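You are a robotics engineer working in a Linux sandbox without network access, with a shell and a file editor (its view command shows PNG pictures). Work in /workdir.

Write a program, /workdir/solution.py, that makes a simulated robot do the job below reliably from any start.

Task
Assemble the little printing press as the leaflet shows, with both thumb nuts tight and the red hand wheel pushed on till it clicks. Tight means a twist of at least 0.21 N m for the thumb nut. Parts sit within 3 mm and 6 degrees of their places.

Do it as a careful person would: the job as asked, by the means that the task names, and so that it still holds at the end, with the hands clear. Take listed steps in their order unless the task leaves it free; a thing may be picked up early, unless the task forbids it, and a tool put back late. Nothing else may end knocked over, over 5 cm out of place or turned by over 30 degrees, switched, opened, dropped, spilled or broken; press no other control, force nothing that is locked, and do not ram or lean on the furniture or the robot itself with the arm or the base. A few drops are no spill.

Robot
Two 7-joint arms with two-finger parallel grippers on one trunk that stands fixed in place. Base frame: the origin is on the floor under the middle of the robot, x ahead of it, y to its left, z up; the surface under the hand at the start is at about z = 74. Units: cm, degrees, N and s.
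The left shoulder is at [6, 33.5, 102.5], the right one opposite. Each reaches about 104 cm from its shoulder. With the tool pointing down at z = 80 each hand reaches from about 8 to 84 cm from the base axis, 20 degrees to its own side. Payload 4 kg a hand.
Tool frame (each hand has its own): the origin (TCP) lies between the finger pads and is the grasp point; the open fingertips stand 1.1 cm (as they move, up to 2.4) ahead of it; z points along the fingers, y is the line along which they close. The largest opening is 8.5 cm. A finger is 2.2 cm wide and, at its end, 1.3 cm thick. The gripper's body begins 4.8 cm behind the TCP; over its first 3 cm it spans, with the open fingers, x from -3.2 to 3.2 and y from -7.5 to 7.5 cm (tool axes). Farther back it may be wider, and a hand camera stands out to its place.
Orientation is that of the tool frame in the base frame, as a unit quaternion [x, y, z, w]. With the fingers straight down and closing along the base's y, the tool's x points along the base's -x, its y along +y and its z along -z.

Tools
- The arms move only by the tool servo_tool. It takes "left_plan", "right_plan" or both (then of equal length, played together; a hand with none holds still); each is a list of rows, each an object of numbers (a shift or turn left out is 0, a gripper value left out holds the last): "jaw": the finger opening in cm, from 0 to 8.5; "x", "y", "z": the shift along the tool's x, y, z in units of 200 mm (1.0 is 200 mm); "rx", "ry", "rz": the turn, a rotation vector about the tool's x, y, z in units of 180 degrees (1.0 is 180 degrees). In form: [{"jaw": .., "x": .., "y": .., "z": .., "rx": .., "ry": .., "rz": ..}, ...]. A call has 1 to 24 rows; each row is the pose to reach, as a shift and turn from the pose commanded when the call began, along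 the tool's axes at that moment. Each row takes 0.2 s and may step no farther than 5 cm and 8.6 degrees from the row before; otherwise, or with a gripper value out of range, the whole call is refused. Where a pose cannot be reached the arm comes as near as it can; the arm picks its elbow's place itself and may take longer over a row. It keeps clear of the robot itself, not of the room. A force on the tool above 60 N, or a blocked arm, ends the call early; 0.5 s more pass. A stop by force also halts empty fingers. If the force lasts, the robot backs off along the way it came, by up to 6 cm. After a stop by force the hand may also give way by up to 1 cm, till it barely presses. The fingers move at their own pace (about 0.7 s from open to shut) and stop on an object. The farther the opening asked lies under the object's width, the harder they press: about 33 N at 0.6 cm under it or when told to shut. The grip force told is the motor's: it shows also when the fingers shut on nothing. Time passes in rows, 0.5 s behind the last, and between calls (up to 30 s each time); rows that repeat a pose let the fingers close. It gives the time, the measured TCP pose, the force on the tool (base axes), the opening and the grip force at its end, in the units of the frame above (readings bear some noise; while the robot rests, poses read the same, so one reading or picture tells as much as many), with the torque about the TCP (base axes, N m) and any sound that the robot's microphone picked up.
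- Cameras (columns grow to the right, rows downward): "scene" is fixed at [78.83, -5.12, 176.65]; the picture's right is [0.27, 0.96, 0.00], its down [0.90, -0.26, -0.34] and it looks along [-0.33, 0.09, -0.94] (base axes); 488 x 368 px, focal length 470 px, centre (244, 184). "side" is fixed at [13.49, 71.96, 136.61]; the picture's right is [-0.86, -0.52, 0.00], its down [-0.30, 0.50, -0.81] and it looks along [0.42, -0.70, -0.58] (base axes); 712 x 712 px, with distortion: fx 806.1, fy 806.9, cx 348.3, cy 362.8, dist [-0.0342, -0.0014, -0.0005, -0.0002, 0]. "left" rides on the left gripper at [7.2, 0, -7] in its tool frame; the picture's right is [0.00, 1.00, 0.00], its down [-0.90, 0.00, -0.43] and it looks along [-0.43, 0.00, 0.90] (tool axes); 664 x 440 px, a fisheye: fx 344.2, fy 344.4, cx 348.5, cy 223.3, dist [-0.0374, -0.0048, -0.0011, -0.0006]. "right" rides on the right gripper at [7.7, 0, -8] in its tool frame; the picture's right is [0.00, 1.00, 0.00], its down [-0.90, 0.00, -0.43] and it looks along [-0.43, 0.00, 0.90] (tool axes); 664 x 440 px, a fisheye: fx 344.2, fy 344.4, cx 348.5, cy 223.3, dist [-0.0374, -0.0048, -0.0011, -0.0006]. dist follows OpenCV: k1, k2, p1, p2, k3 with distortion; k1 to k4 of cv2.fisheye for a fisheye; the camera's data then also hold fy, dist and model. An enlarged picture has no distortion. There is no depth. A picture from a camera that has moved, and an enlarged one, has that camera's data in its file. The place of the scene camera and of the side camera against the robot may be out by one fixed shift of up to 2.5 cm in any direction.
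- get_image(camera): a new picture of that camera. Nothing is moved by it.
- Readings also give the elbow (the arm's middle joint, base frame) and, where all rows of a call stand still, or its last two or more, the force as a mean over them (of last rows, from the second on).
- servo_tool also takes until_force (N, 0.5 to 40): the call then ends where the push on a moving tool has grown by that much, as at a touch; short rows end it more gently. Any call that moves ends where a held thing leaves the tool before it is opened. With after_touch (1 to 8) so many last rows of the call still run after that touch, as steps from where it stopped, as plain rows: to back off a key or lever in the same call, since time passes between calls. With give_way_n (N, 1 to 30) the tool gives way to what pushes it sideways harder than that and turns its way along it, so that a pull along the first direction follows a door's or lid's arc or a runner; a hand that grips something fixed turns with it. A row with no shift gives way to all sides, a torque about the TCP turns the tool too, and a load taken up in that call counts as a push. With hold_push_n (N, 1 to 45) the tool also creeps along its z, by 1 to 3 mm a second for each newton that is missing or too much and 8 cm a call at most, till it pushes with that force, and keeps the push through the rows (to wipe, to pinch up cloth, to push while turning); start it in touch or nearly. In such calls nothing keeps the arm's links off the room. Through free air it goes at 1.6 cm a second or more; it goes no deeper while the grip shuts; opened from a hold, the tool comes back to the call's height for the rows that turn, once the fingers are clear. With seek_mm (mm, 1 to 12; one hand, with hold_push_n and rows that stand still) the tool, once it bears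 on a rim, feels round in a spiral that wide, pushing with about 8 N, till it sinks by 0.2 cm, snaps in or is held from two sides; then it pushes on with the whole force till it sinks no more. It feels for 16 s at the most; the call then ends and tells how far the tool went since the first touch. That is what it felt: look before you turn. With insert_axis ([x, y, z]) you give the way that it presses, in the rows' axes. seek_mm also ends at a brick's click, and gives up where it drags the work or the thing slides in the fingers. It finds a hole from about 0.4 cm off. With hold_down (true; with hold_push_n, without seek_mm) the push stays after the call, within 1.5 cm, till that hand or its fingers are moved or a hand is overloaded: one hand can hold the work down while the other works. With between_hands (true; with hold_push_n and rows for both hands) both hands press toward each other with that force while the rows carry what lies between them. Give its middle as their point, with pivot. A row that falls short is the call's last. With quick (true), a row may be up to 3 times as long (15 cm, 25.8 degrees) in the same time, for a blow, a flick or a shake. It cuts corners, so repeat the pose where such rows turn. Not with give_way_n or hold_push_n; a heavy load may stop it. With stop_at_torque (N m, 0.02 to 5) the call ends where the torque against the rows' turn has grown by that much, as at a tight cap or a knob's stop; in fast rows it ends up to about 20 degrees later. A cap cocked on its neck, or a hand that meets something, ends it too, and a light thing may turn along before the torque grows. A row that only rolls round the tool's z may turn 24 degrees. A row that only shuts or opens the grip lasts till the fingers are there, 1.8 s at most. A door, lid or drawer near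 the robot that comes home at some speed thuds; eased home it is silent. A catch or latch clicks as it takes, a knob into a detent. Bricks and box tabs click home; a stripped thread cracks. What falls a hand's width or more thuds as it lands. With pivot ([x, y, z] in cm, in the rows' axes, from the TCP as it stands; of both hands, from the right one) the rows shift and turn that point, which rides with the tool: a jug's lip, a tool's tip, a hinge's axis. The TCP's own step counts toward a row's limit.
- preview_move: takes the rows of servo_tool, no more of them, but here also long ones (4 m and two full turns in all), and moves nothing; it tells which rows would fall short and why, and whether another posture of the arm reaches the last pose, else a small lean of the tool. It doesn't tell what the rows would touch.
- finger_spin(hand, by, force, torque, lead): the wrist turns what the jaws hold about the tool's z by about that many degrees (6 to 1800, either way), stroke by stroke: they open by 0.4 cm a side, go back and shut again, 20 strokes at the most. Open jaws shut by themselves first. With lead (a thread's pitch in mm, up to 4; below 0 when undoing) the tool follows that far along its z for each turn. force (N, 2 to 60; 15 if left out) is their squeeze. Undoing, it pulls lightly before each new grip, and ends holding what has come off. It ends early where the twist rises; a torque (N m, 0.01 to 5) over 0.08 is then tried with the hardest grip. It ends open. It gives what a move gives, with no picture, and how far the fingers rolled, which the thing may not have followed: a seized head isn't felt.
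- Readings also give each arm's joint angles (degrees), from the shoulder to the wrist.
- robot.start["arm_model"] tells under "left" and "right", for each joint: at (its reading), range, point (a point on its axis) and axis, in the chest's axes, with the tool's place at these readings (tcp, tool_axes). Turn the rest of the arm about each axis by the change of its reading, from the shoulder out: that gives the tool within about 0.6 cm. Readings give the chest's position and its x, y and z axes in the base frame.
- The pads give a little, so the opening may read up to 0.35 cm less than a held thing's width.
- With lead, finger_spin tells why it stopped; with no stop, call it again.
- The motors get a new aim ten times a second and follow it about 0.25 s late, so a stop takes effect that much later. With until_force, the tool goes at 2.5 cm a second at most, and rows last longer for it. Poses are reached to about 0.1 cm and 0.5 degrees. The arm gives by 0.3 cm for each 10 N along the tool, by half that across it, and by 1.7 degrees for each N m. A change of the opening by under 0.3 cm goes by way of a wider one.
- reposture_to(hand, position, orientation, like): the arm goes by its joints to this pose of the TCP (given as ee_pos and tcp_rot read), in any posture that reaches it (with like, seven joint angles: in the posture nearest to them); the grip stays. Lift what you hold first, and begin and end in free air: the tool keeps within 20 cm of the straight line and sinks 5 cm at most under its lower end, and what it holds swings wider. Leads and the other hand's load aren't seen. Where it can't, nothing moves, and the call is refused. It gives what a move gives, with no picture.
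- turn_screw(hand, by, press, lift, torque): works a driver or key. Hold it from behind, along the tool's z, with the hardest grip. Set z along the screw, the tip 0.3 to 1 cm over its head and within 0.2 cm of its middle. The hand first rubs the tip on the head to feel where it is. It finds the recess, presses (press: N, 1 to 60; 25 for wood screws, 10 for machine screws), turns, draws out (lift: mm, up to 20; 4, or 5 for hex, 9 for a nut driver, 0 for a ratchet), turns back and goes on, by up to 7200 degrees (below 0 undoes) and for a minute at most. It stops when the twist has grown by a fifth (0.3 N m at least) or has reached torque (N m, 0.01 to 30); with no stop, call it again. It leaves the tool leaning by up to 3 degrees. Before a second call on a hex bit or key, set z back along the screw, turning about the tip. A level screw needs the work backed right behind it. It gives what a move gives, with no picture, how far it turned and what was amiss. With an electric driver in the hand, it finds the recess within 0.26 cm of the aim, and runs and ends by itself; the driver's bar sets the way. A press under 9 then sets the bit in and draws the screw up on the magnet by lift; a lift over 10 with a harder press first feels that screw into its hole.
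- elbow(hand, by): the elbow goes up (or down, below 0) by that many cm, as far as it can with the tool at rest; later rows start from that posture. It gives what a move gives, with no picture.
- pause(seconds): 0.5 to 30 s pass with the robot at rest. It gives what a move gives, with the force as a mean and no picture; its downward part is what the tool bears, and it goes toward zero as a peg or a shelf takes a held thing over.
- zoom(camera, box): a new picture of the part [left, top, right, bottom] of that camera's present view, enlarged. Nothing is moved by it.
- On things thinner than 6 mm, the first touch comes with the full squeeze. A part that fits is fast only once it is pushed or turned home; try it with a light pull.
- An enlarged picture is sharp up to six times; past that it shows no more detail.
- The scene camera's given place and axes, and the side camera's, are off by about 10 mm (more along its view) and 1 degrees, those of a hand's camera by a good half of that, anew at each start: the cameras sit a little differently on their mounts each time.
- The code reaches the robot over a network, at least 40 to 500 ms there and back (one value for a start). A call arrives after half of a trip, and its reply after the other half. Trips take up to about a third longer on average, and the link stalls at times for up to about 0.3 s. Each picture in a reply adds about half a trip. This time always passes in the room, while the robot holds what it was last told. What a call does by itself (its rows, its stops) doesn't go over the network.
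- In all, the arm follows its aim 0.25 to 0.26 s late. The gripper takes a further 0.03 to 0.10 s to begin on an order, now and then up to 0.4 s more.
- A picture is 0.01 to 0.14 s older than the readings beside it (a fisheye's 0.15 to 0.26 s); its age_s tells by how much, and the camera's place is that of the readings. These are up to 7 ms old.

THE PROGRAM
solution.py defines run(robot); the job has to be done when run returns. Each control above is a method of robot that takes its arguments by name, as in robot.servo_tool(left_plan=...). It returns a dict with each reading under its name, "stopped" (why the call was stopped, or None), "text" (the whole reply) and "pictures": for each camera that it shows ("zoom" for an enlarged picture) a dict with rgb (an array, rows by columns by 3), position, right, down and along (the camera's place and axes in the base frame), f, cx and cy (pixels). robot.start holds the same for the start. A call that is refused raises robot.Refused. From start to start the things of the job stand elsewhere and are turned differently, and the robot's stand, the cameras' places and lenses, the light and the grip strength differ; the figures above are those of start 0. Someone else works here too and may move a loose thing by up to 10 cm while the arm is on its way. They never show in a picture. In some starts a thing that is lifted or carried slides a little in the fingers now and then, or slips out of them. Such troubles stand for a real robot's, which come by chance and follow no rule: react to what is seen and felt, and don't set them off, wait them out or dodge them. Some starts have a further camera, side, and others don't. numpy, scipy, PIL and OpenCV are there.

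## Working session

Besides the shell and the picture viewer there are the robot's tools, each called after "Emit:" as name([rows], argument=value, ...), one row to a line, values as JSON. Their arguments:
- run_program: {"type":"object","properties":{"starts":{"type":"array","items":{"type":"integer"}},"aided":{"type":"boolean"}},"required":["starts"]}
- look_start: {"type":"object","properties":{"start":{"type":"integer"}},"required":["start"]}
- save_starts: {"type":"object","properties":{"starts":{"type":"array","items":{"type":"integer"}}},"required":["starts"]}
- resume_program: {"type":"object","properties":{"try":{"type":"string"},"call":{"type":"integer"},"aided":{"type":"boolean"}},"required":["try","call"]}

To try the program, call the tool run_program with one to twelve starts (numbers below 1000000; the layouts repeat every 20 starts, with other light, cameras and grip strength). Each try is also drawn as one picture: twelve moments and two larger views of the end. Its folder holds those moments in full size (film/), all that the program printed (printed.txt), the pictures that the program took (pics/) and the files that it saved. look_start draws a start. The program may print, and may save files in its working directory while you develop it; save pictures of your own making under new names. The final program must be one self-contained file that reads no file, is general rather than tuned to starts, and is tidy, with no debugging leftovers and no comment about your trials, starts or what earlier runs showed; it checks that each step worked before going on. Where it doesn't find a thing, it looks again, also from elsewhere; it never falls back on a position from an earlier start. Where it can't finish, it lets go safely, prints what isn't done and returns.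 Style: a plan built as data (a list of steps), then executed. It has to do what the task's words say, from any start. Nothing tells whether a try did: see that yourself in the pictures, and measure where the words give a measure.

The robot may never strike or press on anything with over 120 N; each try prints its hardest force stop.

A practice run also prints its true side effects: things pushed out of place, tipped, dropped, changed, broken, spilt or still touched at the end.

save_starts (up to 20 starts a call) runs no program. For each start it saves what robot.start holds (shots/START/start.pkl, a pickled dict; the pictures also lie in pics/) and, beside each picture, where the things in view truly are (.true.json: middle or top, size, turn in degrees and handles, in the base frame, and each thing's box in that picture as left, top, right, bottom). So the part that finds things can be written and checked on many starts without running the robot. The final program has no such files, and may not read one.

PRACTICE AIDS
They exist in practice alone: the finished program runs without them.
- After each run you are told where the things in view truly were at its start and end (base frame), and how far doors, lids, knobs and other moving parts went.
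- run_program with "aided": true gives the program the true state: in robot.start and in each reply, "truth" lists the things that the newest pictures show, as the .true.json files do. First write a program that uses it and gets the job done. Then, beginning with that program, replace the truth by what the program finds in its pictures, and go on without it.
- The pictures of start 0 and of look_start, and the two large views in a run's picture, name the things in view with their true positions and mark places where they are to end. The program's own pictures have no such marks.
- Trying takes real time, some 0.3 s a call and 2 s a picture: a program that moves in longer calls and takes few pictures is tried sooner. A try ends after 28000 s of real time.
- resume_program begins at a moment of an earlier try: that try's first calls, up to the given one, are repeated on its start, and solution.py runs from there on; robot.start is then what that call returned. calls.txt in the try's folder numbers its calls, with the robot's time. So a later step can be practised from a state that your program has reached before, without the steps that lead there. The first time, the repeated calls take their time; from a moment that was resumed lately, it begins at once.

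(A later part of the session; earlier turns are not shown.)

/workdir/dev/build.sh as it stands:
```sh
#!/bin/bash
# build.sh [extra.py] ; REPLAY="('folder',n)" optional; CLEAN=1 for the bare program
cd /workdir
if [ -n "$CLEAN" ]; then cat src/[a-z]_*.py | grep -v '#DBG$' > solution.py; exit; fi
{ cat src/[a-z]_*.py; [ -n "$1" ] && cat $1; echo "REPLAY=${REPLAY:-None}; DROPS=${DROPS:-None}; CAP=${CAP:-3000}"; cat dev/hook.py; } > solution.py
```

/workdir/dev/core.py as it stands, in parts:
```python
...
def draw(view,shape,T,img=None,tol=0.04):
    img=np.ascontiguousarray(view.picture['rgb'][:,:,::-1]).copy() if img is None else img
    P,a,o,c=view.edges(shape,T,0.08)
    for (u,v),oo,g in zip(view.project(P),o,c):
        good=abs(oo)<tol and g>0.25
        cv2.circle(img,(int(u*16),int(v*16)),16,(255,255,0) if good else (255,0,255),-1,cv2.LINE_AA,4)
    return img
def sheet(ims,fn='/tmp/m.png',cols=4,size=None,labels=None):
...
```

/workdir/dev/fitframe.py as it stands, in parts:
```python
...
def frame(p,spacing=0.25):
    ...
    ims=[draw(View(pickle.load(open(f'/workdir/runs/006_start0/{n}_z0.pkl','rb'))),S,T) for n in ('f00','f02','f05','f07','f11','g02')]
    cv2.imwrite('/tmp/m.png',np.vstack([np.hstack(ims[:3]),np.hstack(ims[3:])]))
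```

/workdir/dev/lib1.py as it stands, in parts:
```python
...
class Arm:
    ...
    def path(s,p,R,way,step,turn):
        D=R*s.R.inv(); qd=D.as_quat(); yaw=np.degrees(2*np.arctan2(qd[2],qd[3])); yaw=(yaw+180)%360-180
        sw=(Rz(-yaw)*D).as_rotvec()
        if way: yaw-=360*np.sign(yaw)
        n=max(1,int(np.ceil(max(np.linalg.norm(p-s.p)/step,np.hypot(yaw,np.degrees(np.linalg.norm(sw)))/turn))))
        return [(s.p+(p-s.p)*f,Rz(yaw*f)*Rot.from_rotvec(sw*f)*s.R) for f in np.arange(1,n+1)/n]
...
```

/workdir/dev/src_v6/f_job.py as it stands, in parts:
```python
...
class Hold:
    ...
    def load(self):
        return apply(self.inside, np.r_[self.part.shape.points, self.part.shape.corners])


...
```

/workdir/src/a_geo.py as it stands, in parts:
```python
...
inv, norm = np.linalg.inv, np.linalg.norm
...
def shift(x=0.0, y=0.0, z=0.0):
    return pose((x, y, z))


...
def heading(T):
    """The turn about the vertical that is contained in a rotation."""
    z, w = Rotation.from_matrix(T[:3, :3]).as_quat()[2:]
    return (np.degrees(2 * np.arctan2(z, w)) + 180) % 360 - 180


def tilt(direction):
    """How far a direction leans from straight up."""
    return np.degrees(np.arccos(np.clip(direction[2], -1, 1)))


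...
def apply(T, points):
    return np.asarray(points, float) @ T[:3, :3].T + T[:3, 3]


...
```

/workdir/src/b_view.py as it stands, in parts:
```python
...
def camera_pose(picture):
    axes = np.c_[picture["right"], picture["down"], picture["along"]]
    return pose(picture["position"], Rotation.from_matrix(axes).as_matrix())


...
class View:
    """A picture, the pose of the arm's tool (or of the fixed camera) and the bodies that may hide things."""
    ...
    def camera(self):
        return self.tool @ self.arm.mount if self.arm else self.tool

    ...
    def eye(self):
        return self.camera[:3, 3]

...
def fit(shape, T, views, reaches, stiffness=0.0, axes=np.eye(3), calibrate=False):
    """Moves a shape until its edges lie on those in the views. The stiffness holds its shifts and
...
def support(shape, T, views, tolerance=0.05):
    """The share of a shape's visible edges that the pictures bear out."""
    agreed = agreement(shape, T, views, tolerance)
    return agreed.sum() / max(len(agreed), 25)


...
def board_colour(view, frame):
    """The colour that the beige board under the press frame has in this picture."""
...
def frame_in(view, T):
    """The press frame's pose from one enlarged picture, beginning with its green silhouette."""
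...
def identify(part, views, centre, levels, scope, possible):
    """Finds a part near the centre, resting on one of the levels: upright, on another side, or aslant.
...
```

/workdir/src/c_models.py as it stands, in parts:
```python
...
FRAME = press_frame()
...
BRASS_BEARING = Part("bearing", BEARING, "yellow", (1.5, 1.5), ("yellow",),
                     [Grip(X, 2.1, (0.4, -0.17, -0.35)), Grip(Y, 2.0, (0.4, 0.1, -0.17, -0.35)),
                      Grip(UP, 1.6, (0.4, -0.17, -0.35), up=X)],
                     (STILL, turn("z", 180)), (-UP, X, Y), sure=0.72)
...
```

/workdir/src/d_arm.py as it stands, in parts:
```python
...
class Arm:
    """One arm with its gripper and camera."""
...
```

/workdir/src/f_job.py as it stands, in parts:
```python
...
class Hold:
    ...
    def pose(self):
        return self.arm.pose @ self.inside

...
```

Emit:
run_program(starts=[233,234,235,237,239,240,242,243,249,250,258,261], aided=false)

```text
start 233: the program ran to its end; ended at 1635 s after 660 calls; force stops 0; side effects: none; picture: runs/022_start233/film.png
truly, at the start (base frame, cm): steel roller middle [38.2, 12.0, 76.6], turned -90.0 degrees; rubber roller middle [37.0, -22.0, 76.8], turned -90.0 degrees; press bed middle [46.2, 26.6, 75.1], turned -56.0 degrees; fern printing block middle [56.8, -0.7, 75.3], turned -6.0 degrees; brass bearing middle [56.6, 5.3, 75.4], turned 150.0 degrees; brass bearing middle [51.5, -34.1, 75.4], turned -20.0 degrees; top plate middle [55.3, -11.3, 75.1], turned -165.0 degrees; thumb nut middle [50.0, 5.7, 75.4], turned -10.0 degrees; thumb nut middle [54.5, -28.4, 75.4], turned -77.0 degrees; red hand wheel middle [34.6, -30.0, 77.9], turned -90.0 degrees; hand press frame middle [40.2, -5.0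, 80.8], turned -90.0 degrees; beige project board middle [44.2, -5.0, 75.4], turned -90.0 degrees; printing press leaflet middle [71.6, -3.2, 87.3], turned -90.0 degrees
truly, at the end (base frame, cm): steel roller middle [40.2, -5.0, 77.3], turned -90.0 degrees; rubber roller middle [39.1, -5.0, 82.2], turned -90.0 degrees; press bed middle [40.2, -4.9, 79.3], turned -90.0 degrees; fern printing block middle [40.2, -10.5, 80.1], turned -90.0 degrees; brass bearing middle [44.5, -5.0, 83.6], turned 90.0 degrees; brass bearing middle [36.1, -5.0, 83.6], turned -90.0 degrees; top plate middle [40.3, -5.1, 84.9], turned -91.0 degrees; thumb nut middle [44.4, -3.0, 86.3], turned -41.0 degrees; thumb nut middle [36.0, -7.0, 86.3], turned -100.0 degrees; red hand wheel middle [33.1, -5.0, 82.2], turned 90.0 degrees
The thumb nut bears a twist of 0.30 N m.
The thumb nut bears a twist of 0.31 N m.
Trying again to push the hand wheel on: the hand wheel cannot be seated as it is held.
Trying again to push the hand wheel on: the hand wheel was laid down to be taken anew.
The press is assembled.

start 234: the program ran to its end; ended at 1507 s after 671 calls; force stops 0; side effects: none; picture: runs/022_start234/film.png
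truly, at the start (base frame, cm): steel roller middle [48.2, 17.0, 76.6], turned -90.0 degrees; rubber roller middle [47.0, -17.0, 76.8], turned -90.0 degrees; press bed middle [46.0, 39.0, 75.1], turned 59.0 degrees; fern printing block middle [57.1, 23.0, 75.3], turned -84.0 degrees; brass bearing middle [57.0, 34.7, 75.4], turned 36.0 degrees; brass bearing middle [56.4, -25.4, 75.4], turned -105.0 degrees; top plate middle [64.3, -12.3, 75.1], turned -152.0 degrees; thumb nut middle [59.5, 4.1, 75.4], turned -62.0 degrees; thumb nut middle [46.0, -40.0, 75.1], turned -16.0 degrees; red hand wheel middle [44.6, -24.9, 77.9], turned -90.0 degrees; hand press frame middle [50.2, 0.0, 80.8], turned -90.0 degrees; beige project board middle [54.2, 0.0, 75.4], turned -90.0 degrees; printing press leaflet middle [81.2, 0.0, 87.3], turned -90.0 degrees
truly, at the end (base frame, cm): steel roller middle [50.1, 0.0, 77.3], turned -90.0 degrees; rubber roller middle [49.0, 0.0, 82.2], turned -90.0 degrees; press bed middle [50.2, -0.1, 79.3], turned -90.0 degrees; fern printing block middle [50.1, -5.7, 80.1], turned -90.0 degrees; brass bearing middle [54.4, 0.0, 83.6], turned 90.0 degrees; brass bearing middle [46.0, 0.0, 83.6], turned -90.0 degrees; top plate middle [50.2, 0.0, 84.9], turned -90.0 degrees; thumb nut middle [46.0, -2.0, 86.3], turned -99.0 degrees; thumb nut middle [54.4, 2.0, 86.3], turned -42.0 degrees; red hand wheel middle [43.0, 0.0, 82.2], turned -90.0 degrees
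Trying again to set the fern block in the bed: the fern block does not sit in its place.
The thumb nut bears a twist of 0.27 N m.
The thumb nut bears a twist of 0.34 N m.
The press is assembled.

start 235: the program ran to its end; ended at 1322 s after 625 calls; force stops 0; side effects: none; picture: runs/022_start235/film.png
truly, at the start (base frame, cm): steel roller middle [43.2, 17.0, 76.6], turned -90.0 degrees; rubber roller middle [42.0, -17.0, 76.8], turned -90.0 degrees; press bed middle [59.7, 27.7, 75.1], turned -17.0 degrees; fern printing block middle [53.2, 36.6, 75.3], turned 79.0 degrees; brass bearing middle [57.5, 9.4, 75.4], turned -28.0 degrees; brass bearing middle [47.7, -21.8, 75.4], turned -170.0 degrees; top plate middle [62.7, -28.3, 75.1], turned 14.0 degrees; thumb nut middle [41.1, 36.9, 75.4], turned 0.0 degrees; thumb nut middle [34.7, -6.4, 75.4], turned -71.0 degrees; red hand wheel middle [39.6, -25.0, 77.9], turned -90.0 degrees; hand press frame middle [45.2, 0.0, 80.8], turned -90.0 degrees; beige project board middle [49.2, 0.0, 75.4], turned -90.0 degrees; printing press leaflet middle [76.2, 0.0, 87.3], turned -90.0 degrees
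truly, at the end (base frame, cm): steel roller middle [45.1, 0.0, 77.3], turned -90.0 degrees; rubber roller middle [44.1, 0.0, 82.2], turned -90.0 degrees; press bed middle [45.2, 0.2, 79.3], turned -90.0 degrees; fern printing block middle [45.1, -5.5, 80.1], turned -90.0 degrees; brass bearing middle [49.4, 0.0, 83.6], turned -90.0 degrees; brass bearing middle [41.0, 0.0, 83.6], turned -90.0 degrees; top plate middle [45.1, 0.0, 84.9], turned 90.0 degrees; thumb nut middle [49.4, 2.0, 86.3], turned -7.0 degrees; thumb nut middle [41.0, -2.0, 86.3], turned -114.0 degrees; red hand wheel middle [38.1, 0.0, 82.2], turned -90.0 degrees
The thumb nut bears a twist of 0.30 N m.
The thumb nut bears a twist of 0.27 N m.
The press is assembled.

start 237: the program ran to its end; ended at 1436 s after 663 calls; force stops 0; side effects: none; picture: runs/022_start237/film.png
truly, at the start (base frame, cm): steel roller middle [43.2, 12.0, 76.6], turned -90.0 degrees; rubber roller middle [42.0, -22.0, 76.8], turned -90.0 degrees; press bed middle [57.6, 28.2, 75.1], turned 75.0 degrees; fern printing block middle [42.6, 26.0, 75.3], turned -112.0 degrees; brass bearing middle [47.9, 40.9, 74.8], turned -144.0 degrees; brass bearing middle [33.9, -28.8, 75.4], turned -110.0 degrees; top plate middle [54.7, -41.4, 75.1], turned 66.0 degrees; thumb nut middle [34.7, 10.7, 75.4], turned 171.0 degrees; thumb nut middle [35.8, -14.5, 75.4], turned -165.0 degrees; red hand wheel middle [39.6, -29.9, 77.9], turned -90.0 degrees; hand press frame middle [45.2, -5.0, 80.8], turned -90.0 degrees; beige project board middle [49.2, -5.0, 75.4], turned -90.0 degrees; printing press leaflet middle [76.2, -5.0, 87.3], turned -90.0 degrees
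truly, at the end (base frame, cm): steel roller middle [45.2, -5.0, 77.3], turned -90.0 degrees; rubber roller middle [44.1, -5.0, 82.2], turned -90.0 degrees; press bed middle [45.1, -4.8, 79.3], turned -90.0 degrees; fern printing block middle [45.1, -10.4, 80.1], turned -90.0 degrees; brass bearing middle [49.4, -5.0, 83.6], turned -90.0 degrees; brass bearing middle [41.0, -5.0, 83.6], turned -90.0 degrees; top plate middle [45.1, -4.9, 84.9], turned 90.0 degrees; thumb nut middle [49.4, -3.0, 86.3], turned 136.0 degrees; thumb nut middle [41.0, -7.0, 86.3], turned 166.0 degrees; red hand wheel middle [38.0, -5.0, 82.2], turned -90.0 degrees
Trying again to slide the near bearing in: the right arm was stopped: stopped in row 6 (right hand): the force on the tool changed by as much as was asked; the commanded pose now lies on the row's line, as far along as the tool got.
Trying again to slide the near bearing in: the bearing was laid down to be taken anew.
The thumb nut bears a twist of 0.41 N m.
The thumb nut bears a twist of 0.36 N m.
The press is assembled.

start 239: the program ran to its end; ended at 1663 s after 777 calls; force stops 0; side effects: none; picture: runs/022_start239/film.png
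truly, at the start (base frame, cm): steel roller middle [33.2, 12.0, 76.6], turned -90.0 degrees; rubber roller middle [32.0, -22.0, 76.8], turned -90.0 degrees; press bed middle [49.9, 14.9, 75.1], turned 98.0 degrees; fern printing block middle [28.0, 27.3, 75.3], turned 147.0 degrees; brass bearing middle [27.3, 20.7, 75.4], turned -112.0 degrees; brass bearing middle [53.5, -12.1, 75.4], turned -166.0 degrees; top plate middle [47.6, -22.2, 75.1], turned 102.0 degrees; thumb nut middle [38.5, 33.8, 75.4], turned 17.0 degrees; thumb nut middle [36.7, -40.4, 75.4], turned 165.0 degrees; red hand wheel middle [29.6, -30.0, 77.9], turned -90.0 degrees; printing press leaflet middle [66.2, -5.0, 87.3], turned -90.0 degrees; hand press frame middle [35.2, -5.0, 80.8], turned -90.0 degrees; beige project board middle [39.2, -5.0, 75.4], turned -90.0 degrees
truly, at the end (base frame, cm): steel roller middle [35.2, -4.9, 77.3], turned -90.0 degrees; rubber roller middle [34.1, -5.0, 82.2], turned -90.0 degrees; press bed middle [35.2, -5.0, 79.3], turned -90.0 degrees; fern printing block middle [35.2, -10.5, 80.1], turned -90.0 degrees; brass bearing middle [31.0, -5.0, 83.6], turned -90.0 degrees; brass bearing middle [39.4, -5.0, 83.6], turned -90.0 degrees; top plate middle [35.2, -5.0, 84.9], turned 90.0 degrees; thumb nut middle [31.0, -7.0, 86.3], turned -12.0 degrees; thumb nut middle [39.4, -3.0, 86.3], turned 133.0 degrees; red hand wheel middle [28.1, -5.0, 82.2], turned -90.0 degrees
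Trying again to slide the far bearing in: the right arm was stopped: stopped in row 12 (right hand): the held thing left the tool; the commanded pose is now the measured one.
The thumb nut bears a twist of 0.41 N m.
The thumb nut bears a twist of 0.32 N m.
The press is assembled.

start 240: the program ran to its end; ended at 1583 s after 719 calls; force stops 0; side effects: none; picture: runs/022_start240/film.png
truly, at the start (base frame, cm): steel roller middle [48.2, 17.0, 76.6], turned -90.0 degrees; rubber roller middle [47.0, -17.0, 76.8], turned -90.0 degrees; press bed middle [57.0, 37.6, 75.1], turned 83.0 degrees; fern printing block middle [40.9, 5.7, 75.3], turned 87.0 degrees; brass bearing middle [62.7, -2.6, 75.4], turned -170.0 degrees; brass bearing middle [66.6, -5.7, 75.4], turned 23.0 degrees; top plate middle [63.7, -26.9, 75.1], turned 0.0 degrees; thumb nut middle [71.4, 29.0, 74.9], turned -129.0 degrees; thumb nut middle [45.0, -39.8, 74.9], turned -16.0 degrees; red hand wheel middle [44.6, -24.9, 77.9], turned -90.0 degrees; hand press frame middle [50.2, 0.0, 80.8], turned -90.0 degrees; beige project board middle [54.2, 0.0, 75.4], turned -90.0 degrees; printing press leaflet middle [81.2, 0.0, 87.3], turned -90.0 degrees
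truly, at the end (base frame, cm): steel roller middle [50.2, 0.0, 77.3], turned -90.0 degrees; rubber roller middle [49.0, 0.0, 82.2], turned -90.0 degrees; press bed middle [50.2, 0.1, 79.3], turned -90.0 degrees; fern printing block middle [50.2, -5.5, 80.1], turned -90.0 degrees; brass bearing middle [46.0, 0.0, 83.6], turned -90.0 degrees; brass bearing middle [54.4, 0.0, 83.6], turned 89.0 degrees; top plate middle [50.1, -0.1, 84.9], turned 90.0 degrees; thumb nut middle [46.0, -2.0, 86.3], turned -161.0 degrees; thumb nut middle [54.4, 2.0, 86.3], turned -52.0 degrees; red hand wheel middle [42.9, 0.0, 82.2], turned -90.0 degrees
Trying again to slide the far bearing in: the bearing has moved.
Trying again to slide the near bearing in: the bearing has moved.
Trying again to slide the near bearing in: the bearing has moved.
The thumb nut bears a twist of 0.30 N m.
The thumb nut bears a twist of 0.34 N m.
The press is assembled.

start 242: the program ran to its end; ended at 1390 s after 636 calls; force stops 0; side effects: none; picture: runs/022_start242/film.png
truly, at the start (base frame, cm): steel roller middle [38.2, 17.0, 76.6], turned -90.0 degrees; rubber roller middle [37.0, -17.0, 76.8], turned -90.0 degrees; press bed middle [58.0, 33.1, 75.1], turned -52.0 degrees; fern printing block middle [50.4, 6.7, 75.3], turned -57.0 degrees; brass bearing middle [58.8, 0.6, 75.4], turned -62.0 degrees; brass bearing middle [30.2, -26.0, 75.4], turned 31.0 degrees; top plate middle [53.8, -28.9, 75.1], turned 102.0 degrees; thumb nut middle [36.5, 34.4, 75.4], turned 16.0 degrees; thumb nut middle [43.6, -36.3, 75.4], turned -158.0 degrees; red hand wheel middle [34.6, -25.0, 77.9], turned -90.0 degrees; printing press leaflet middle [71.5, -1.2, 87.3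], turned -90.0 degrees; hand press frame middle [40.2, 0.0, 80.8], turned -90.0 degrees; beige project board middle [44.2, 0.0, 75.4], turned -90.0 degrees
truly, at the end (base frame, cm): steel roller middle [40.2, 0.0, 77.3], turned -90.0 degrees; rubber roller middle [39.1, 0.0, 82.2], turned -90.0 degrees; press bed middle [40.2, 0.1, 79.3], turned -90.0 degrees; fern printing block middle [40.1, -5.5, 80.1], turned -90.0 degrees; brass bearing middle [44.4, 0.0, 83.6], turned -90.0 degrees; brass bearing middle [36.0, 0.0, 83.6], turned 90.0 degrees; top plate middle [40.2, -0.1, 84.9], turned 90.0 degrees; thumb nut middle [36.0, -2.0, 86.3], turned -13.0 degrees; thumb nut middle [44.4, 2.0, 86.3], turned 168.0 degrees; red hand wheel middle [33.0, 0.0, 82.2], turned -90.0 degrees
Trying again to set the fern block in the bed: the left arm was stopped: stopped in row 6 (left hand): the force on the tool changed by as much as was asked; the commanded pose now lies on the row's line, as far along as the tool got.
Trying again to slide the near bearing in: the left arm has fallen short of its goal.
The thumb nut bears a twist of 0.35 N m.
The thumb nut bears a twist of 0.30 N m.
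The press is assembled.

start 243: the program ran to its end; ended at 1356 s after 593 calls; force stops 0; side effects: none; picture: runs/022_start243/film.png
truly, at the start (base frame, cm): steel roller middle [43.2, 22.0, 76.6], turned -90.0 degrees; rubber roller middle [42.0, -12.0, 76.8], turned -90.0 degrees; press bed middle [60.2, 29.0, 75.1], turned -90.0 degrees; fern printing block middle [53.0, 31.9, 75.3], turned 150.0 degrees; brass bearing middle [57.4, 8.2, 75.4], turned -163.0 degrees; brass bearing middle [56.1, 3.2, 75.4], turned -117.0 degrees; top plate middle [49.2, -26.2, 75.1], turned 145.0 degrees; thumb nut middle [56.2, 42.3, 75.4], turned -171.0 degrees; thumb nut middle [52.9, -15.0, 75.4], turned -8.0 degrees; red hand wheel middle [39.6, -19.9, 77.9], turned -90.0 degrees; hand press frame middle [45.2, 5.0, 80.8], turned -90.0 degrees; beige project board middle [49.2, 5.0, 75.4], turned -90.0 degrees; printing press leaflet middle [76.2, 5.0, 87.3], turned -90.0 degrees
truly, at the end (base frame, cm): steel roller middle [45.2, 5.0, 77.3], turned 90.0 degrees; rubber roller middle [44.1, 5.0, 82.2], turned -90.0 degrees; press bed middle [45.2, 5.1, 79.3], turned -90.0 degrees; fern printing block middle [45.1, -0.5, 80.1], turned -90.0 degrees; brass bearing middle [49.5, 5.0, 83.6], turned -90.0 degrees; brass bearing middle [41.1, 5.0, 83.6], turned -90.0 degrees; top plate middle [45.2, 5.0, 84.9], turned 90.0 degrees; thumb nut middle [49.4, 7.0, 86.3], turned 176.0 degrees; thumb nut middle [41.0, 3.0, 86.3], turned -51.0 degrees; red hand wheel middle [38.1, 5.0, 82.2], turned -90.0 degrees
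The thumb nut bears a twist of 0.34 N m.
The thumb nut bears a twist of 0.42 N m.
The press is assembled.

start 249: the program ran to its end; ended at 1489 s after 740 calls; force stops 0; side effects: none; picture: runs/022_start249/film.png
truly, at the start (base frame, cm): steel roller middle [43.2, 22.0, 76.6], turned -90.0 degrees; rubber roller middle [42.0, -12.0, 76.8], turned -90.0 degrees; press bed middle [60.2, 29.0, 75.1], turned -90.0 degrees; fern printing block middle [37.2, 33.1, 75.3], turned 83.0 degrees; brass bearing middle [66.2, 31.9, 75.0], turned -62.0 degrees; brass bearing middle [56.5, -3.8, 75.4], turned 119.0 degrees; top plate middle [59.8, -21.1, 75.1], turned 150.0 degrees; thumb nut middle [51.1, 41.5, 75.4], turned -128.0 degrees; thumb nut middle [40.7, -32.8, 75.4], turned -104.0 degrees; red hand wheel middle [39.6, -20.0, 77.9], turned -90.0 degrees; hand press frame middle [45.2, 5.0, 80.8], turned -90.0 degrees; beige project board middle [49.2, 5.0, 75.4], turned -90.0 degrees; printing press leaflet middle [76.2, 5.0, 87.3], turned -90.0 degrees
truly, at the end (base frame, cm): steel roller middle [45.1, 4.9, 77.3], turned -90.0 degrees; rubber roller middle [44.1, 5.0, 82.2], turned -90.0 degrees; press bed middle [45.2, 4.9, 79.3], turned -90.0 degrees; fern printing block middle [45.1, -0.6, 80.1], turned -91.0 degrees; brass bearing middle [41.1, 5.0, 83.6], turned -90.0 degrees; brass bearing middle [49.5, 5.0, 83.6], turned 90.0 degrees; top plate middle [45.3, 4.9, 84.9], turned 90.0 degrees; thumb nut middle [41.0, 3.0, 86.3], turned 170.0 degrees; thumb nut middle [49.4, 7.0, 86.3], turned 161.0 degrees; red hand wheel middle [38.0, 5.0, 82.2], turned -90.0 degrees
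Trying again to slide the near bearing in: the bearing was laid down to be taken anew.
The thumb nut bears a twist of 0.34 N m.
Trying again to screw the near thumb nut tight: the left arm was stopped: stopped in row 10 (left hand): the held thing left the tool; the commanded pose is now the measured one.
The thumb nut bears a twist of 0.35 N m.
The press is assembled.

start 250: the program ran to its end; ended at 1292 s after 596 calls; force stops 0; side effects: none; picture: runs/022_start250/film.png
truly, at the start (base frame, cm): steel roller middle [43.2, 22.0, 76.6], turned -90.0 degrees; rubber roller middle [42.0, -12.0, 76.8], turned -90.0 degrees; press bed middle [58.1, 26.4, 75.1], turned -57.0 degrees; fern printing block middle [46.0, 41.1, 75.3], turned -11.0 degrees; brass bearing middle [34.6, 16.1, 75.4], turned -44.0 degrees; brass bearing middle [58.5, -6.7, 75.4], turned -179.0 degrees; top plate middle [52.4, -21.3, 75.1], turned 102.0 degrees; thumb nut middle [52.4, 42.2, 75.4], turned 22.0 degrees; thumb nut middle [36.7, -30.1, 75.4], turned -39.0 degrees; red hand wheel middle [39.6, -19.9, 77.9], turned -90.0 degrees; hand press frame middle [45.2, 5.0, 80.8], turned -90.0 degrees; beige project board middle [49.2, 5.0, 75.4], turned -90.0 degrees; printing press leaflet middle [76.2, 5.0, 87.3], turned -90.0 degrees
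truly, at the end (base frame, cm): steel roller middle [45.2, 5.0, 77.3], turned -90.0 degrees; rubber roller middle [44.1, 5.0, 82.2], turned -90.0 degrees; press bed middle [45.2, 5.1, 79.3], turned -90.0 degrees; fern printing block middle [45.2, -0.4, 80.1], turned -91.0 degrees; brass bearing middle [49.4, 5.0, 83.6], turned -90.0 degrees; brass bearing middle [41.0, 5.0, 83.6], turned -90.0 degrees; top plate middle [45.2, 5.0, 84.9], turned 90.0 degrees; thumb nut middle [49.4, 7.0, 86.3], turned -11.0 degrees; thumb nut middle [41.0, 3.0, 86.3], turned -71.0 degrees; red hand wheel middle [38.0, 5.0, 82.2], turned -90.0 degrees
The thumb nut bears a twist of 0.32 N m.
The thumb nut bears a twist of 0.33 N m.
The press is assembled.

start 258: the program ran to its end; ended at 1547 s after 673 calls; force stops 0; side effects: none; picture: runs/022_start258/film.png
truly, at the start (base frame, cm): steel roller middle [48.2, 17.0, 76.6], turned -90.0 degrees; rubber roller middle [47.0, -17.0, 76.8], turned -90.0 degrees; press bed middle [67.6, 28.4, 75.1], turned -180.0 degrees; fern printing block middle [58.1, 16.9, 75.3], turned -133.0 degrees; brass bearing middle [43.2, 36.4, 75.4], turned 35.0 degrees; brass bearing middle [42.2, -33.7, 75.4], turned -160.0 degrees; top plate middle [60.2, -22.4, 75.1], turned -95.0 degrees; thumb nut middle [42.2, 22.5, 75.4], turned -17.0 degrees; thumb nut middle [60.9, -33.3, 75.4], turned -14.0 degrees; red hand wheel middle [44.6, -25.0, 77.9], turned -90.0 degrees; hand press frame middle [50.2, 0.0, 80.8], turned -90.0 degrees; beige project board middle [54.2, 0.0, 75.4], turned -90.0 degrees
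truly, at the end (base frame, cm): steel roller middle [50.2, 0.0, 77.3], turned -90.0 degrees; rubber roller middle [49.1, 0.0, 82.2], turned -90.0 degrees; press bed middle [50.1, 0.0, 79.3], turned -90.0 degrees; fern printing block middle [50.1, -5.6, 80.1], turned -90.0 degrees; brass bearing middle [46.0, 0.0, 83.6], turned 90.0 degrees; brass bearing middle [54.4, 0.0, 83.6], turned -90.0 degrees; top plate middle [50.2, 0.0, 84.9], turned -90.0 degrees; thumb nut middle [54.4, 2.0, 86.3], turned -46.0 degrees; thumb nut middle [46.0, -2.0, 86.3], turned -41.0 degrees; red hand wheel middle [43.0, 0.0, 82.2], turned -90.0 degrees
Trying again to slide the far bearing in: the fingers did not close on the bearing.
The thumb nut bears a twist of 0.34 N m.
The thumb nut bears a twist of 0.34 N m.
The press is assembled.

start 261: the program ran to its end; ended at 1406 s after 643 calls; force stops 0; side effects: none; picture: runs/022_start261/film.png
truly, at the start (base frame, cm): steel roller middle [38.2, 7.0, 76.6], turned -90.0 degrees; rubber roller middle [37.0, -27.0, 76.8], turned -90.0 degrees; press bed middle [40.7, 30.2, 75.1], turned 98.0 degrees; fern printing block middle [53.1, 8.5, 75.3], turned -7.0 degrees; brass bearing middle [40.7, 12.7, 75.4], turned -61.0 degrees; brass bearing middle [51.4, -12.2, 75.4], turned -42.0 degrees; top plate middle [46.0, -34.6, 75.1], turned 84.0 degrees; thumb nut middle [56.0, 0.6, 75.4], turned -32.0 degrees; thumb nut middle [51.0, -20.5, 75.4], turned -10.0 degrees; red hand wheel middle [34.6, -34.9, 77.9], turned -90.0 degrees; hand press frame middle [40.2, -10.0, 80.8], turned -90.0 degrees; beige project board middle [44.2, -10.0, 75.4], turned -90.0 degrees; printing press leaflet middle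 [71.6, -7.9, 87.3], turned -91.0 degrees
truly, at the end (base frame, cm): steel roller middle [40.2, -10.1, 77.3], turned -90.0 degrees; rubber roller middle [39.0, -10.0, 82.2], turned -90.0 degrees; press bed middle [40.2, -10.0, 79.3], turned -90.0 degrees; fern printing block middle [40.3, -15.5, 80.1], turned -90.0 degrees; brass bearing middle [44.4, -10.0, 83.6], turned -90.0 degrees; brass bearing middle [36.0, -10.0, 83.6], turned -90.0 degrees; top plate middle [40.1, -10.1, 84.9], turned 90.0 degrees; thumb nut middle [36.0, -12.0, 86.3], turned -71.0 degrees; thumb nut middle [44.4, -8.0, 86.3], turned -55.0 degrees; red hand wheel middle [32.9, -10.0, 82.2], turned -90.0 degrees
The thumb nut bears a twist of 0.33 N m.
The thumb nut bears a twist of 0.41 N m.
The press is assembled.
```

View /workdir/runs/022_start237/film.png

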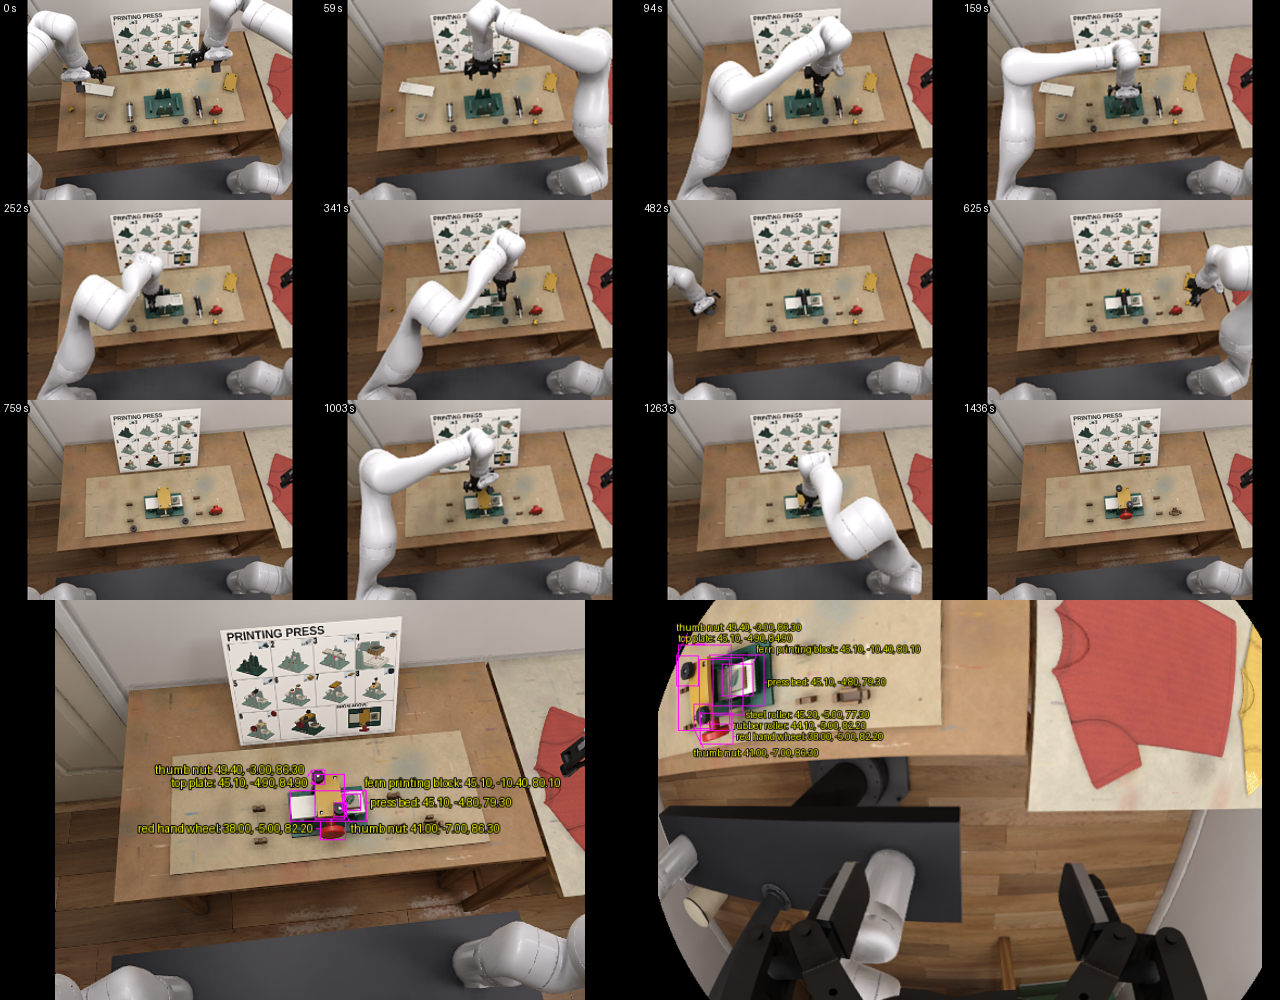

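```bash
cd /workdir; cp solution.py dev/solution_clean_022.py; mkdir -p dev/src_v8; cp src/*.py dev/src_v8/; ls runs/022_start242; ls runs/022_start242/pics | wc -l; ls runs/022_start242/pics | head -8; sed -n '1,3p;170,176p' runs/022_start242/calls.txt | cut -c1-260
```

```text
calls.txt
film
film.png
pics
printed.txt
solution.py
332
000_left.json
000_left.png
000_right.json
000_right.png
000_scene.json
000_scene.png
000_side.json
000_side.png
1 0.9 s servo_tool
2 7.7 s reposture_to
3 8.9 s servo_tool
170 292.0 s pause
171 293.4 s servo_tool
172 294.4 s servo_tool
173 295.5 s pause
174 295.6 s zoom
175 295.8 s get_image
176 297.2 s servo_tool
```

```bash
cd /workdir; cat > dev/pics.py <<'EOF'
# pics.py run start first last [kind] [cols] [size] : contact sheet of a try's pictures
import sys,glob,cv2,numpy as np,os,json
d=f'/workdir/runs/{sys.argv[1]}_start{sys.argv[2]}'; a,b=int(sys.argv[3]),int(sys.argv[4]); kind=sys.argv[5] if len(sys.argv)>5 else 'zoom'
cols=int(sys.argv[6]) if len(sys.argv)>6 else 8; S=int(sys.argv[7]) if len(sys.argv)>7 else 160
ims=[]
for f in sorted(glob.glob(d+'/pics/*.png')):
    n=os.path.basename(f)
    if a<=int(n.split('_')[0])<=b and any(k in n for k in kind.split(',')):
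        im=cv2.imread(f); k=S/max(im.shape[:2]); im=cv2.resize(im,None,fx=k,fy=k,interpolation=cv2.INTER_AREA); t=np.zeros((S,S,3),np.uint8); t[:im.shape[0],:im.shape[1]]=im[:S,:S]
        cv2.putText(t,n[:-4],(2,12),0,.42,(0,0,0),3); cv2.putText(t,n[:-4],(2,12),0,.42,(0,255,255),1); ims.append(t)
while len(ims)%cols: ims.append(np.zeros((S,S,3),np.uint8))
cv2.imwrite('/tmp/m.png',np.vstack([np.hstack(ims[i:i+cols]) for i in range(0,len(ims),cols)])); print(len(ims))
EOF
ls runs/022_start240/pics/*.png | sed 's/.*\///; s/.png//' | tr '\n' ' ' | cut -c1-2200
```

```text
000_left 000_right 000_scene 000_side 009_left 013_left 019_right 023_right 028_zoom 032_zoom 036_zoom 039_zoom 046_zoom 051_zoom 055_zoom 058_zoom 063_scene 065_scene 069_zoom 070_left 073_zoom 074_left 084_zoom 091_zoom 097_zoom 098_zoom 119_zoom 120_left 124_zoom 125_left 130_scene 133_zoom 134_left 139_zoom 140_left 144_zoom 151_zoom 158_zoom 159_zoom 180_zoom 181_left 185_zoom 186_left 191_scene 195_zoom 196_left 199_zoom 200_left 207_zoom 213_zoom 220_zoom 221_zoom 241_zoom 242_left 245_zoom 246_left 251_scene 255_zoom 256_right 259_zoom 260_right 269_zoom 275_zoom 281_zoom 282_zoom 297_zoom 298_right 301_zoom 302_right 306_scene 310_zoom 311_right 315_zoom 316_right 325_zoom 326_right 331_scene 335_zoom 336_right 339_zoom 340_right 347_zoom 353_zoom 360_zoom 361_zoom 375_zoom 376_right 379_zoom 380_right 385_scene 389_zoom 390_right 394_zoom 395_right 402_zoom 403_right 408_scene 412_zoom 413_right 417_zoom 418_right 425_zoom 426_right 431_scene 435_zoom 436_right 439_zoom 440_right 443_zoom 444_right 450_zoom 451_right 456_zoom 462_zoom 466_zoom 467_zoom 484_zoom 485_right 489_zoom 490_right 494_scene 498_zoom 499_right 503_zoom 504_right 509_zoom 515_zoom 520_zoom 521_zoom 538_zoom 539_right 543_zoom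 544_right 548_scene 551_zoom 552_right 555_zoom 556_right 561_zoom 567_zoom 572_zoom 573_zoom 607_zoom 608_right 612_zoom 613_right 617_scene 620_zoom 621_left 625_zoom 626_left 633_zoom 639_zoom 643_zoom 644_zoom 683_zoom 684_left 687_zoom 688_left 692_scene 695_zoom 696_right 699_zoom 700_right 708_zoom 714_zoom 721_zoom 722_zoom 737_zoom 738_right 741_zoom 742_right 747_scene 750_zoom 751_left 754_zoom 755_left 759_scene 763_zoom 764_left 767_zoom 768_left 
```

```bash
cd /workdir; python3 dev/pics.py 022 240 306 462 zoom,scene 6 210
```

```text
30
```

View /tmp/m.png

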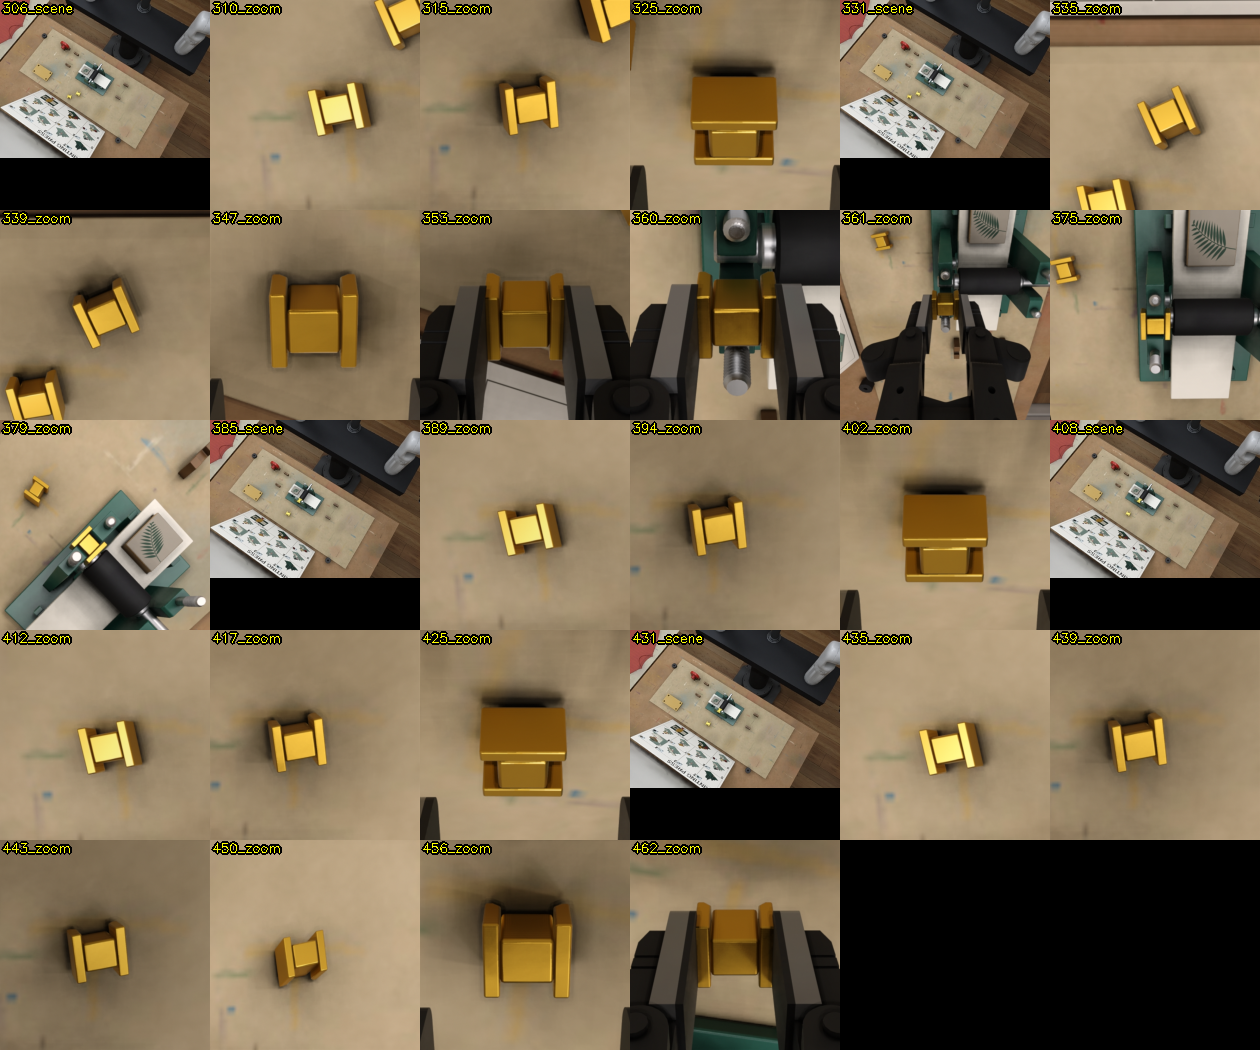

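```bash
cd /workdir; cat runs/022_start240/pics/389_zoom.json; echo; cat > dev/clean_logs.py <<'EOF'
# views from the pictures of a CLEAN try (camera poses as tool poses; the mount is calibrated anew)
exec(open('/workdir/dev/core.py').read())
def picture(d,name):
    p=json.load(open(f'{d}/pics/{name}.json')); p['rgb']=cv2.imread(f'{d}/pics/{name}.png')[:,:,::-1].copy(); return p
class Cam:
    def __init__(s,d,names,frame):
        s.d,s.mount=d,np.eye(4); views=[s.view(n) for n in names]; seen=[frame_in(v,frame)[0] for v in views]
        eq=np.vstack([np.c_[np.eye(3),-v.camera[:3,:3]] for v in views]); sol=np.linalg.lstsq(eq,np.hstack([T[:3,3] for T in seen]),rcond=None)[0]
        s.mount=pose(sol[3:]); s.frame=fit(FRAME,pose(sol[:3],frame[:3,:3]),views,(0.5,0.4,0.3,0.2,0.12,0.08,0.06),calibrate=True)
        s.board=np.median([board_colour(v,s.frame) for v in views],axis=0); print('cal',s.frame[:3,3].round(2),[round(support(FRAME,s.frame,[v]),2) for v in views])
    def view(s,name):
        p=picture(s.d,name); return View(p,s,camera_pose(p))
EOF
cat > /tmp/t240.py <<'EOF'
exec(open('/workdir/dev/clean_logs.py').read())
d='/workdir/runs/022_start240'
c=Cam(d,['028_zoom','032_zoom','036_zoom','039_zoom'],shift(50.2,0,74.6))
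part=BRASS_BEARING; ims=[]
poss=lambda part,T,slack:(apply(T,part.shape.corners)[:,2]>74.6-slack-.1).all()
for a,b,third in (('310','315','325'),('389','394','402'),('412','417','425'),('435','439','456'),('443','450','456')):
    vs=[c.view(a+'_zoom'),c.view(b+'_zoom')]
    T,s=identify(part,vs,np.array([62.7,-2.6,75.9]),[74.0,74.6,75.2],1.8,poss)
    print(a,T[:3,3].round(2),round(heading(T)),round(tilt(T[:3,2])),round(s,2),'third',round(support(part.shape,T,[c.view(third+'_zoom')],.08),2), [round(support(part.shape,T,[v]),2) for v in vs])
    ims+=[draw(v,part.shape,T) for v in vs+[c.view(third+'_zoom')]]
sheet(ims[:6],cols=3,size=420)
EOF
python3 /tmp/t240.py
```

```text
{"position": [62.89, -9.62, 95.59], "right": [-0.003, -1.0, -0.0045], "down": [-0.9893, 0.0022, 0.1456], "along": [-0.1456, 0.0049, -0.9893], "f": 1425.0, "cx": 845.3, "cy": 547.4, "age_s": 0.229}
cal [50.14  0.17 74.69] [np.float64(0.68), np.float64(0.69), np.float64(0.66), np.float64(0.67)]
310 [62.65 -2.46 75.48] 100 0 0.83 third 0.76 [np.float64(0.82), np.float64(0.81)]
389 [62.62 -2.45 75.52] 100 0 0.75 third 0.75 [np.float64(0.79), np.float64(0.7)]
412 [62.63 -2.44 75.51] 100 0 0.82 third 0.86 [np.float64(0.85), np.float64(0.75)]
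435 [62.62 -2.48 75.54] 100 0 0.77 third 0.83 [np.float64(0.8), np.float64(0.74)]
443 [62.67 -2.47 75.52] 100 0 0.84 third 0.86 [np.float64(0.77), np.float64(0.91)]
```

```bash
cd /workdir; cat > /tmp/t240b.py <<'EOF'
exec(open('/workdir/dev/clean_logs.py').read())
d='/workdir/runs/022_start240'
c=Cam(d,['028_zoom','032_zoom','036_zoom','039_zoom'],shift(50.2,0,74.6))
st=pickle.load(open('/workdir/shots/0/start.pkl','rb'))
class R: start=st
arm=Arm(R,'right',dict(st)); M=arm.stated_mount
print(M.round(2), c.mount.round(3))
part=BRASS_BEARING
for n in ('310','315','325','347','389','394','402','425','443','450','456'):
    v=c.view(n+'_zoom'); tool=v.tool@inv(M); print(n,'tool',tool[:3,3].round(2),'z',tool[:3,2].round(2),'y',tool[:3,1].round(2),'eye',v.eye.round(1), 'grasp',(tool@shift(z=4))[:3,3].round(2))
rng=np.random.default_rng(0)
poss=lambda part,T,slack:(apply(T,part.shape.corners)[:,2]>74.69-slack-.1).all()
for a,b in (('310','315'),('389','394'),('412','417'),('435','439')):
  vs=[c.view(a+'_zoom'),c.view(b+'_zoom')]
  for k in range(4):
    place=np.array([62.7,-2.6,75.99])+np.r_[rng.normal(size=2)*.5,0]
    T,s=identify(part,vs,place,[74.09,74.69,75.29],[1.8,3.0][k%2],poss)
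    print(a,T[:3,3].round(2),round(heading(T)),round(tilt(T[:3,2])),round(s,2),T[2,:3].round(2))
EOF
python3 /tmp/t240b.py
```

```text
cal [50.14  0.17 74.69] [np.float64(0.68), np.float64(0.69), np.float64(0.66), np.float64(0.67)]
[[-0.   -0.9  -0.43  7.72]
 [ 1.   -0.   -0.    0.11]
 [ 0.   -0.43  0.9  -8.03]
 [ 0.    0.    0.    1.  ]] [[ 1.     0.002 -0.001 -0.022]
 [-0.002  1.    -0.005  0.356]
 [ 0.001  0.005  1.    -0.463]
 [ 0.     0.     0.     1.   ]]
310 tool [58.02 -8.34 85.43] z [ 0.29 -0.   -0.96] y [-0. -1. -0.] eye [62.8 -8.4 95.9] grasp [59.2  -8.34 81.61]
315 tool [60.31  2.71 86.89] z [ 0.08 -0.   -1.  ] y [-0. -1. -0.] eye [67.2  2.6 96.1] grasp [60.65  2.71 82.9 ]
325 tool [63.28 -5.74 80.86] z [-0.09  0.49 -0.87] y [-0.98 -0.18 -0.  ] eye [ 65.2 -16.5  84.5] grasp [62.93 -3.78 77.39]
347 tool [66.65 -5.59 81.96] z [-0.  0. -1.] y [-0.38  0.92  0.  ] eye [59.6 -8.4 90.6] grasp [66.64 -5.58 77.96]
389 tool [57.89 -9.45 85.64] z [ 0.3   0.   -0.96] y [-0. -1. -0.] eye [62.6 -9.6 96.1] grasp [59.07 -9.44 81.82]
394 tool [60.33  1.78 86.89] z [ 0.08  0.   -1.  ] y [-0.01 -1.   -0.  ] eye [67.2  1.6 96.1] grasp [60.67  1.79 82.9 ]
402 tool [63.34 -5.64 81.  ] z [-0.1   0.49 -0.87] y [-0.98 -0.19  0.  ] eye [ 65.3 -16.3  84.6] grasp [62.95 -3.68 77.54]
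425 tool [63.27 -5.72 80.88] z [-0.09  0.49 -0.87] y [-0.98 -0.18 -0.  ] eye [ 65.2 -16.4  84.6] grasp [62.91 -3.76 77.41]
443 tool [60.4   2.1  86.04] z [ 0.08  0.   -1.  ] y [-0.01 -1.   -0.  ] eye [67.2  1.9 95.2] grasp [60.73  2.1  82.05]
450 tool [48.44  6.96 88.27] z [ 0.29 -0.   -0.96] y [-0.01 -1.   -0.  ] eye [53.2  6.8 98.7] grasp [49.61  6.95 84.44]
456 tool [62.68 -2.31 82.1 ] z [ 0.  0. -1.] y [ 0.18 -0.98 -0.  ] eye [70.2 -1.  90.7] grasp [62.68 -2.31 78.1 ]
310 [62.65 -2.46 75.48] 100 0 0.83 [ 0. -0.  1.]
310 [62.65 -2.46 75.48] 100 0 0.83 [ 0. -0.  1.]
310 [62.65 -2.46 75.48] 100 0 0.83 [ 0. -0.  1.]
310 [62.65 -2.46 75.48] -80 0 0.83 [-0.  0.  1.]
389 [62.62 -2.45 75.52] 100 0 0.75 [ 0. -0.  1.]
389 [62.62 -2.45 75.52] 100 0 0.75 [ 0. -0.  1.]
389 [62.62 -2.45 75.52] 100 0 0.75 [ 0. -0.  1.]
389 [62.62 -2.45 75.52] 100 0 0.75 [ 0. -0.  1.]
412 [62.63 -2.44 75.51] -80 0 0.82 [-0.  0.  1.]
412 [62.63 -2.44 75.51] 100 0 0.82 [ 0. -0.  1.]
412 [62.63 -2.44 75.51] 100 0 0.82 [ 0. -0.  1.]
412 [62.63 -2.44 75.51] 100 0 0.82 [ 0. -0.  1.]
435 [62.62 -2.48 75.54] 100 0 0.77 [ 0. -0.  1.]
435 [62.62 -2.48 75.54] 100 0 0.78 [ 0. -0.  1.]
435 [62.62 -2.48 75.54] 100 0 0.77 [ 0. -0.  1.]
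435 [62.62 -2.48 75.54] 100 0 0.77 [ 0. -0.  1.]
```

```bash
cd /workdir; CAP=800 dev/build.sh; tail -3 solution.py; cat dev/logs.py
```

```text
        except Exception: note('no verdict')
        print('calls', LOG.n, 'real', round(_tm.time() - t0), 'cpu', round(_tm.process_time()))
        print('peak MB', __import__('resource').getrusage(0).ru_maxrss // 1024)
exec(open('/workdir/dev/core.py').read())
def load_log(folder):
    out=[]
    with open(folder+'/log.pkl','rb') as f:
        while True:
            try: out.append(pickle.load(f))
            except EOFError: break
    return out[0] if isinstance(out[0],tuple) else (out[0],out[1:])
def pic_of(log,n):
    name,kw,r=log[n-1]
    c,p=next(iter(r['pictures'].items())) if name=='zoom' else (kw['camera'],r['pictures'][kw['camera']])
    return dict(p,rgb=cv2.imdecode(p['rgb'],1))
def bench_at(folder,n,cls=None):
    """readings as of call n, mounts from the notes"""
    st,log=load_log(folder); B=(cls or Assembler)(type('R',(),dict(start=st,Refused=KeyError))())
    return B,log
def view_at(B,log,n,bodies=()):
    A={a.name:a for a in B.arms}; arm=A[log[n-1][1]['camera']]
    for _,_,r in log[:n]: arm.readings.update(r)
    return arm.view_of(pic_of(log,n),bodies)
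import re
def bench_from(folder):
    """An Assembler with mounts refitted from the logged calibration views."""
    B,log=bench_at(folder,0)
    notes=open(folder+'/notes.txt').read().split('\n')
    for arm in B.arms:
        views=[]
        for l in notes:
            m=re.match(r'#(\d+) \S+ calibration (\w+) \S+ \S+ \[(.*?)\] (\S+)',l)
            if m and m[2]==arm.name and float(m[4])>0.55: views.append(view_at(B,log,int(m[1])))
            m=re.match(r'#(\d+) \S+ calibrated (\w+) \[(.*?)\] \[(.*?)\] \[(.*?)\]',l)
            if m and m[2]==arm.name: p,r,d=[np.array(m[k].split(),float) for k in (3,4,5)]
        arm.mount=arm.stated_mount@pose(d)
        T=fit(FRAME,pose(p,spin(np.radians(r))),views,(0.5,0.4,0.3,0.2,0.12,0.08,0.06),calibrate=True)
        arm.board=np.median([board_colour(v,T) for v in views],axis=0); B.frame=B.board=shift(*T[:3,3])@turn('z',heading(T))
    return B,log,notes
```

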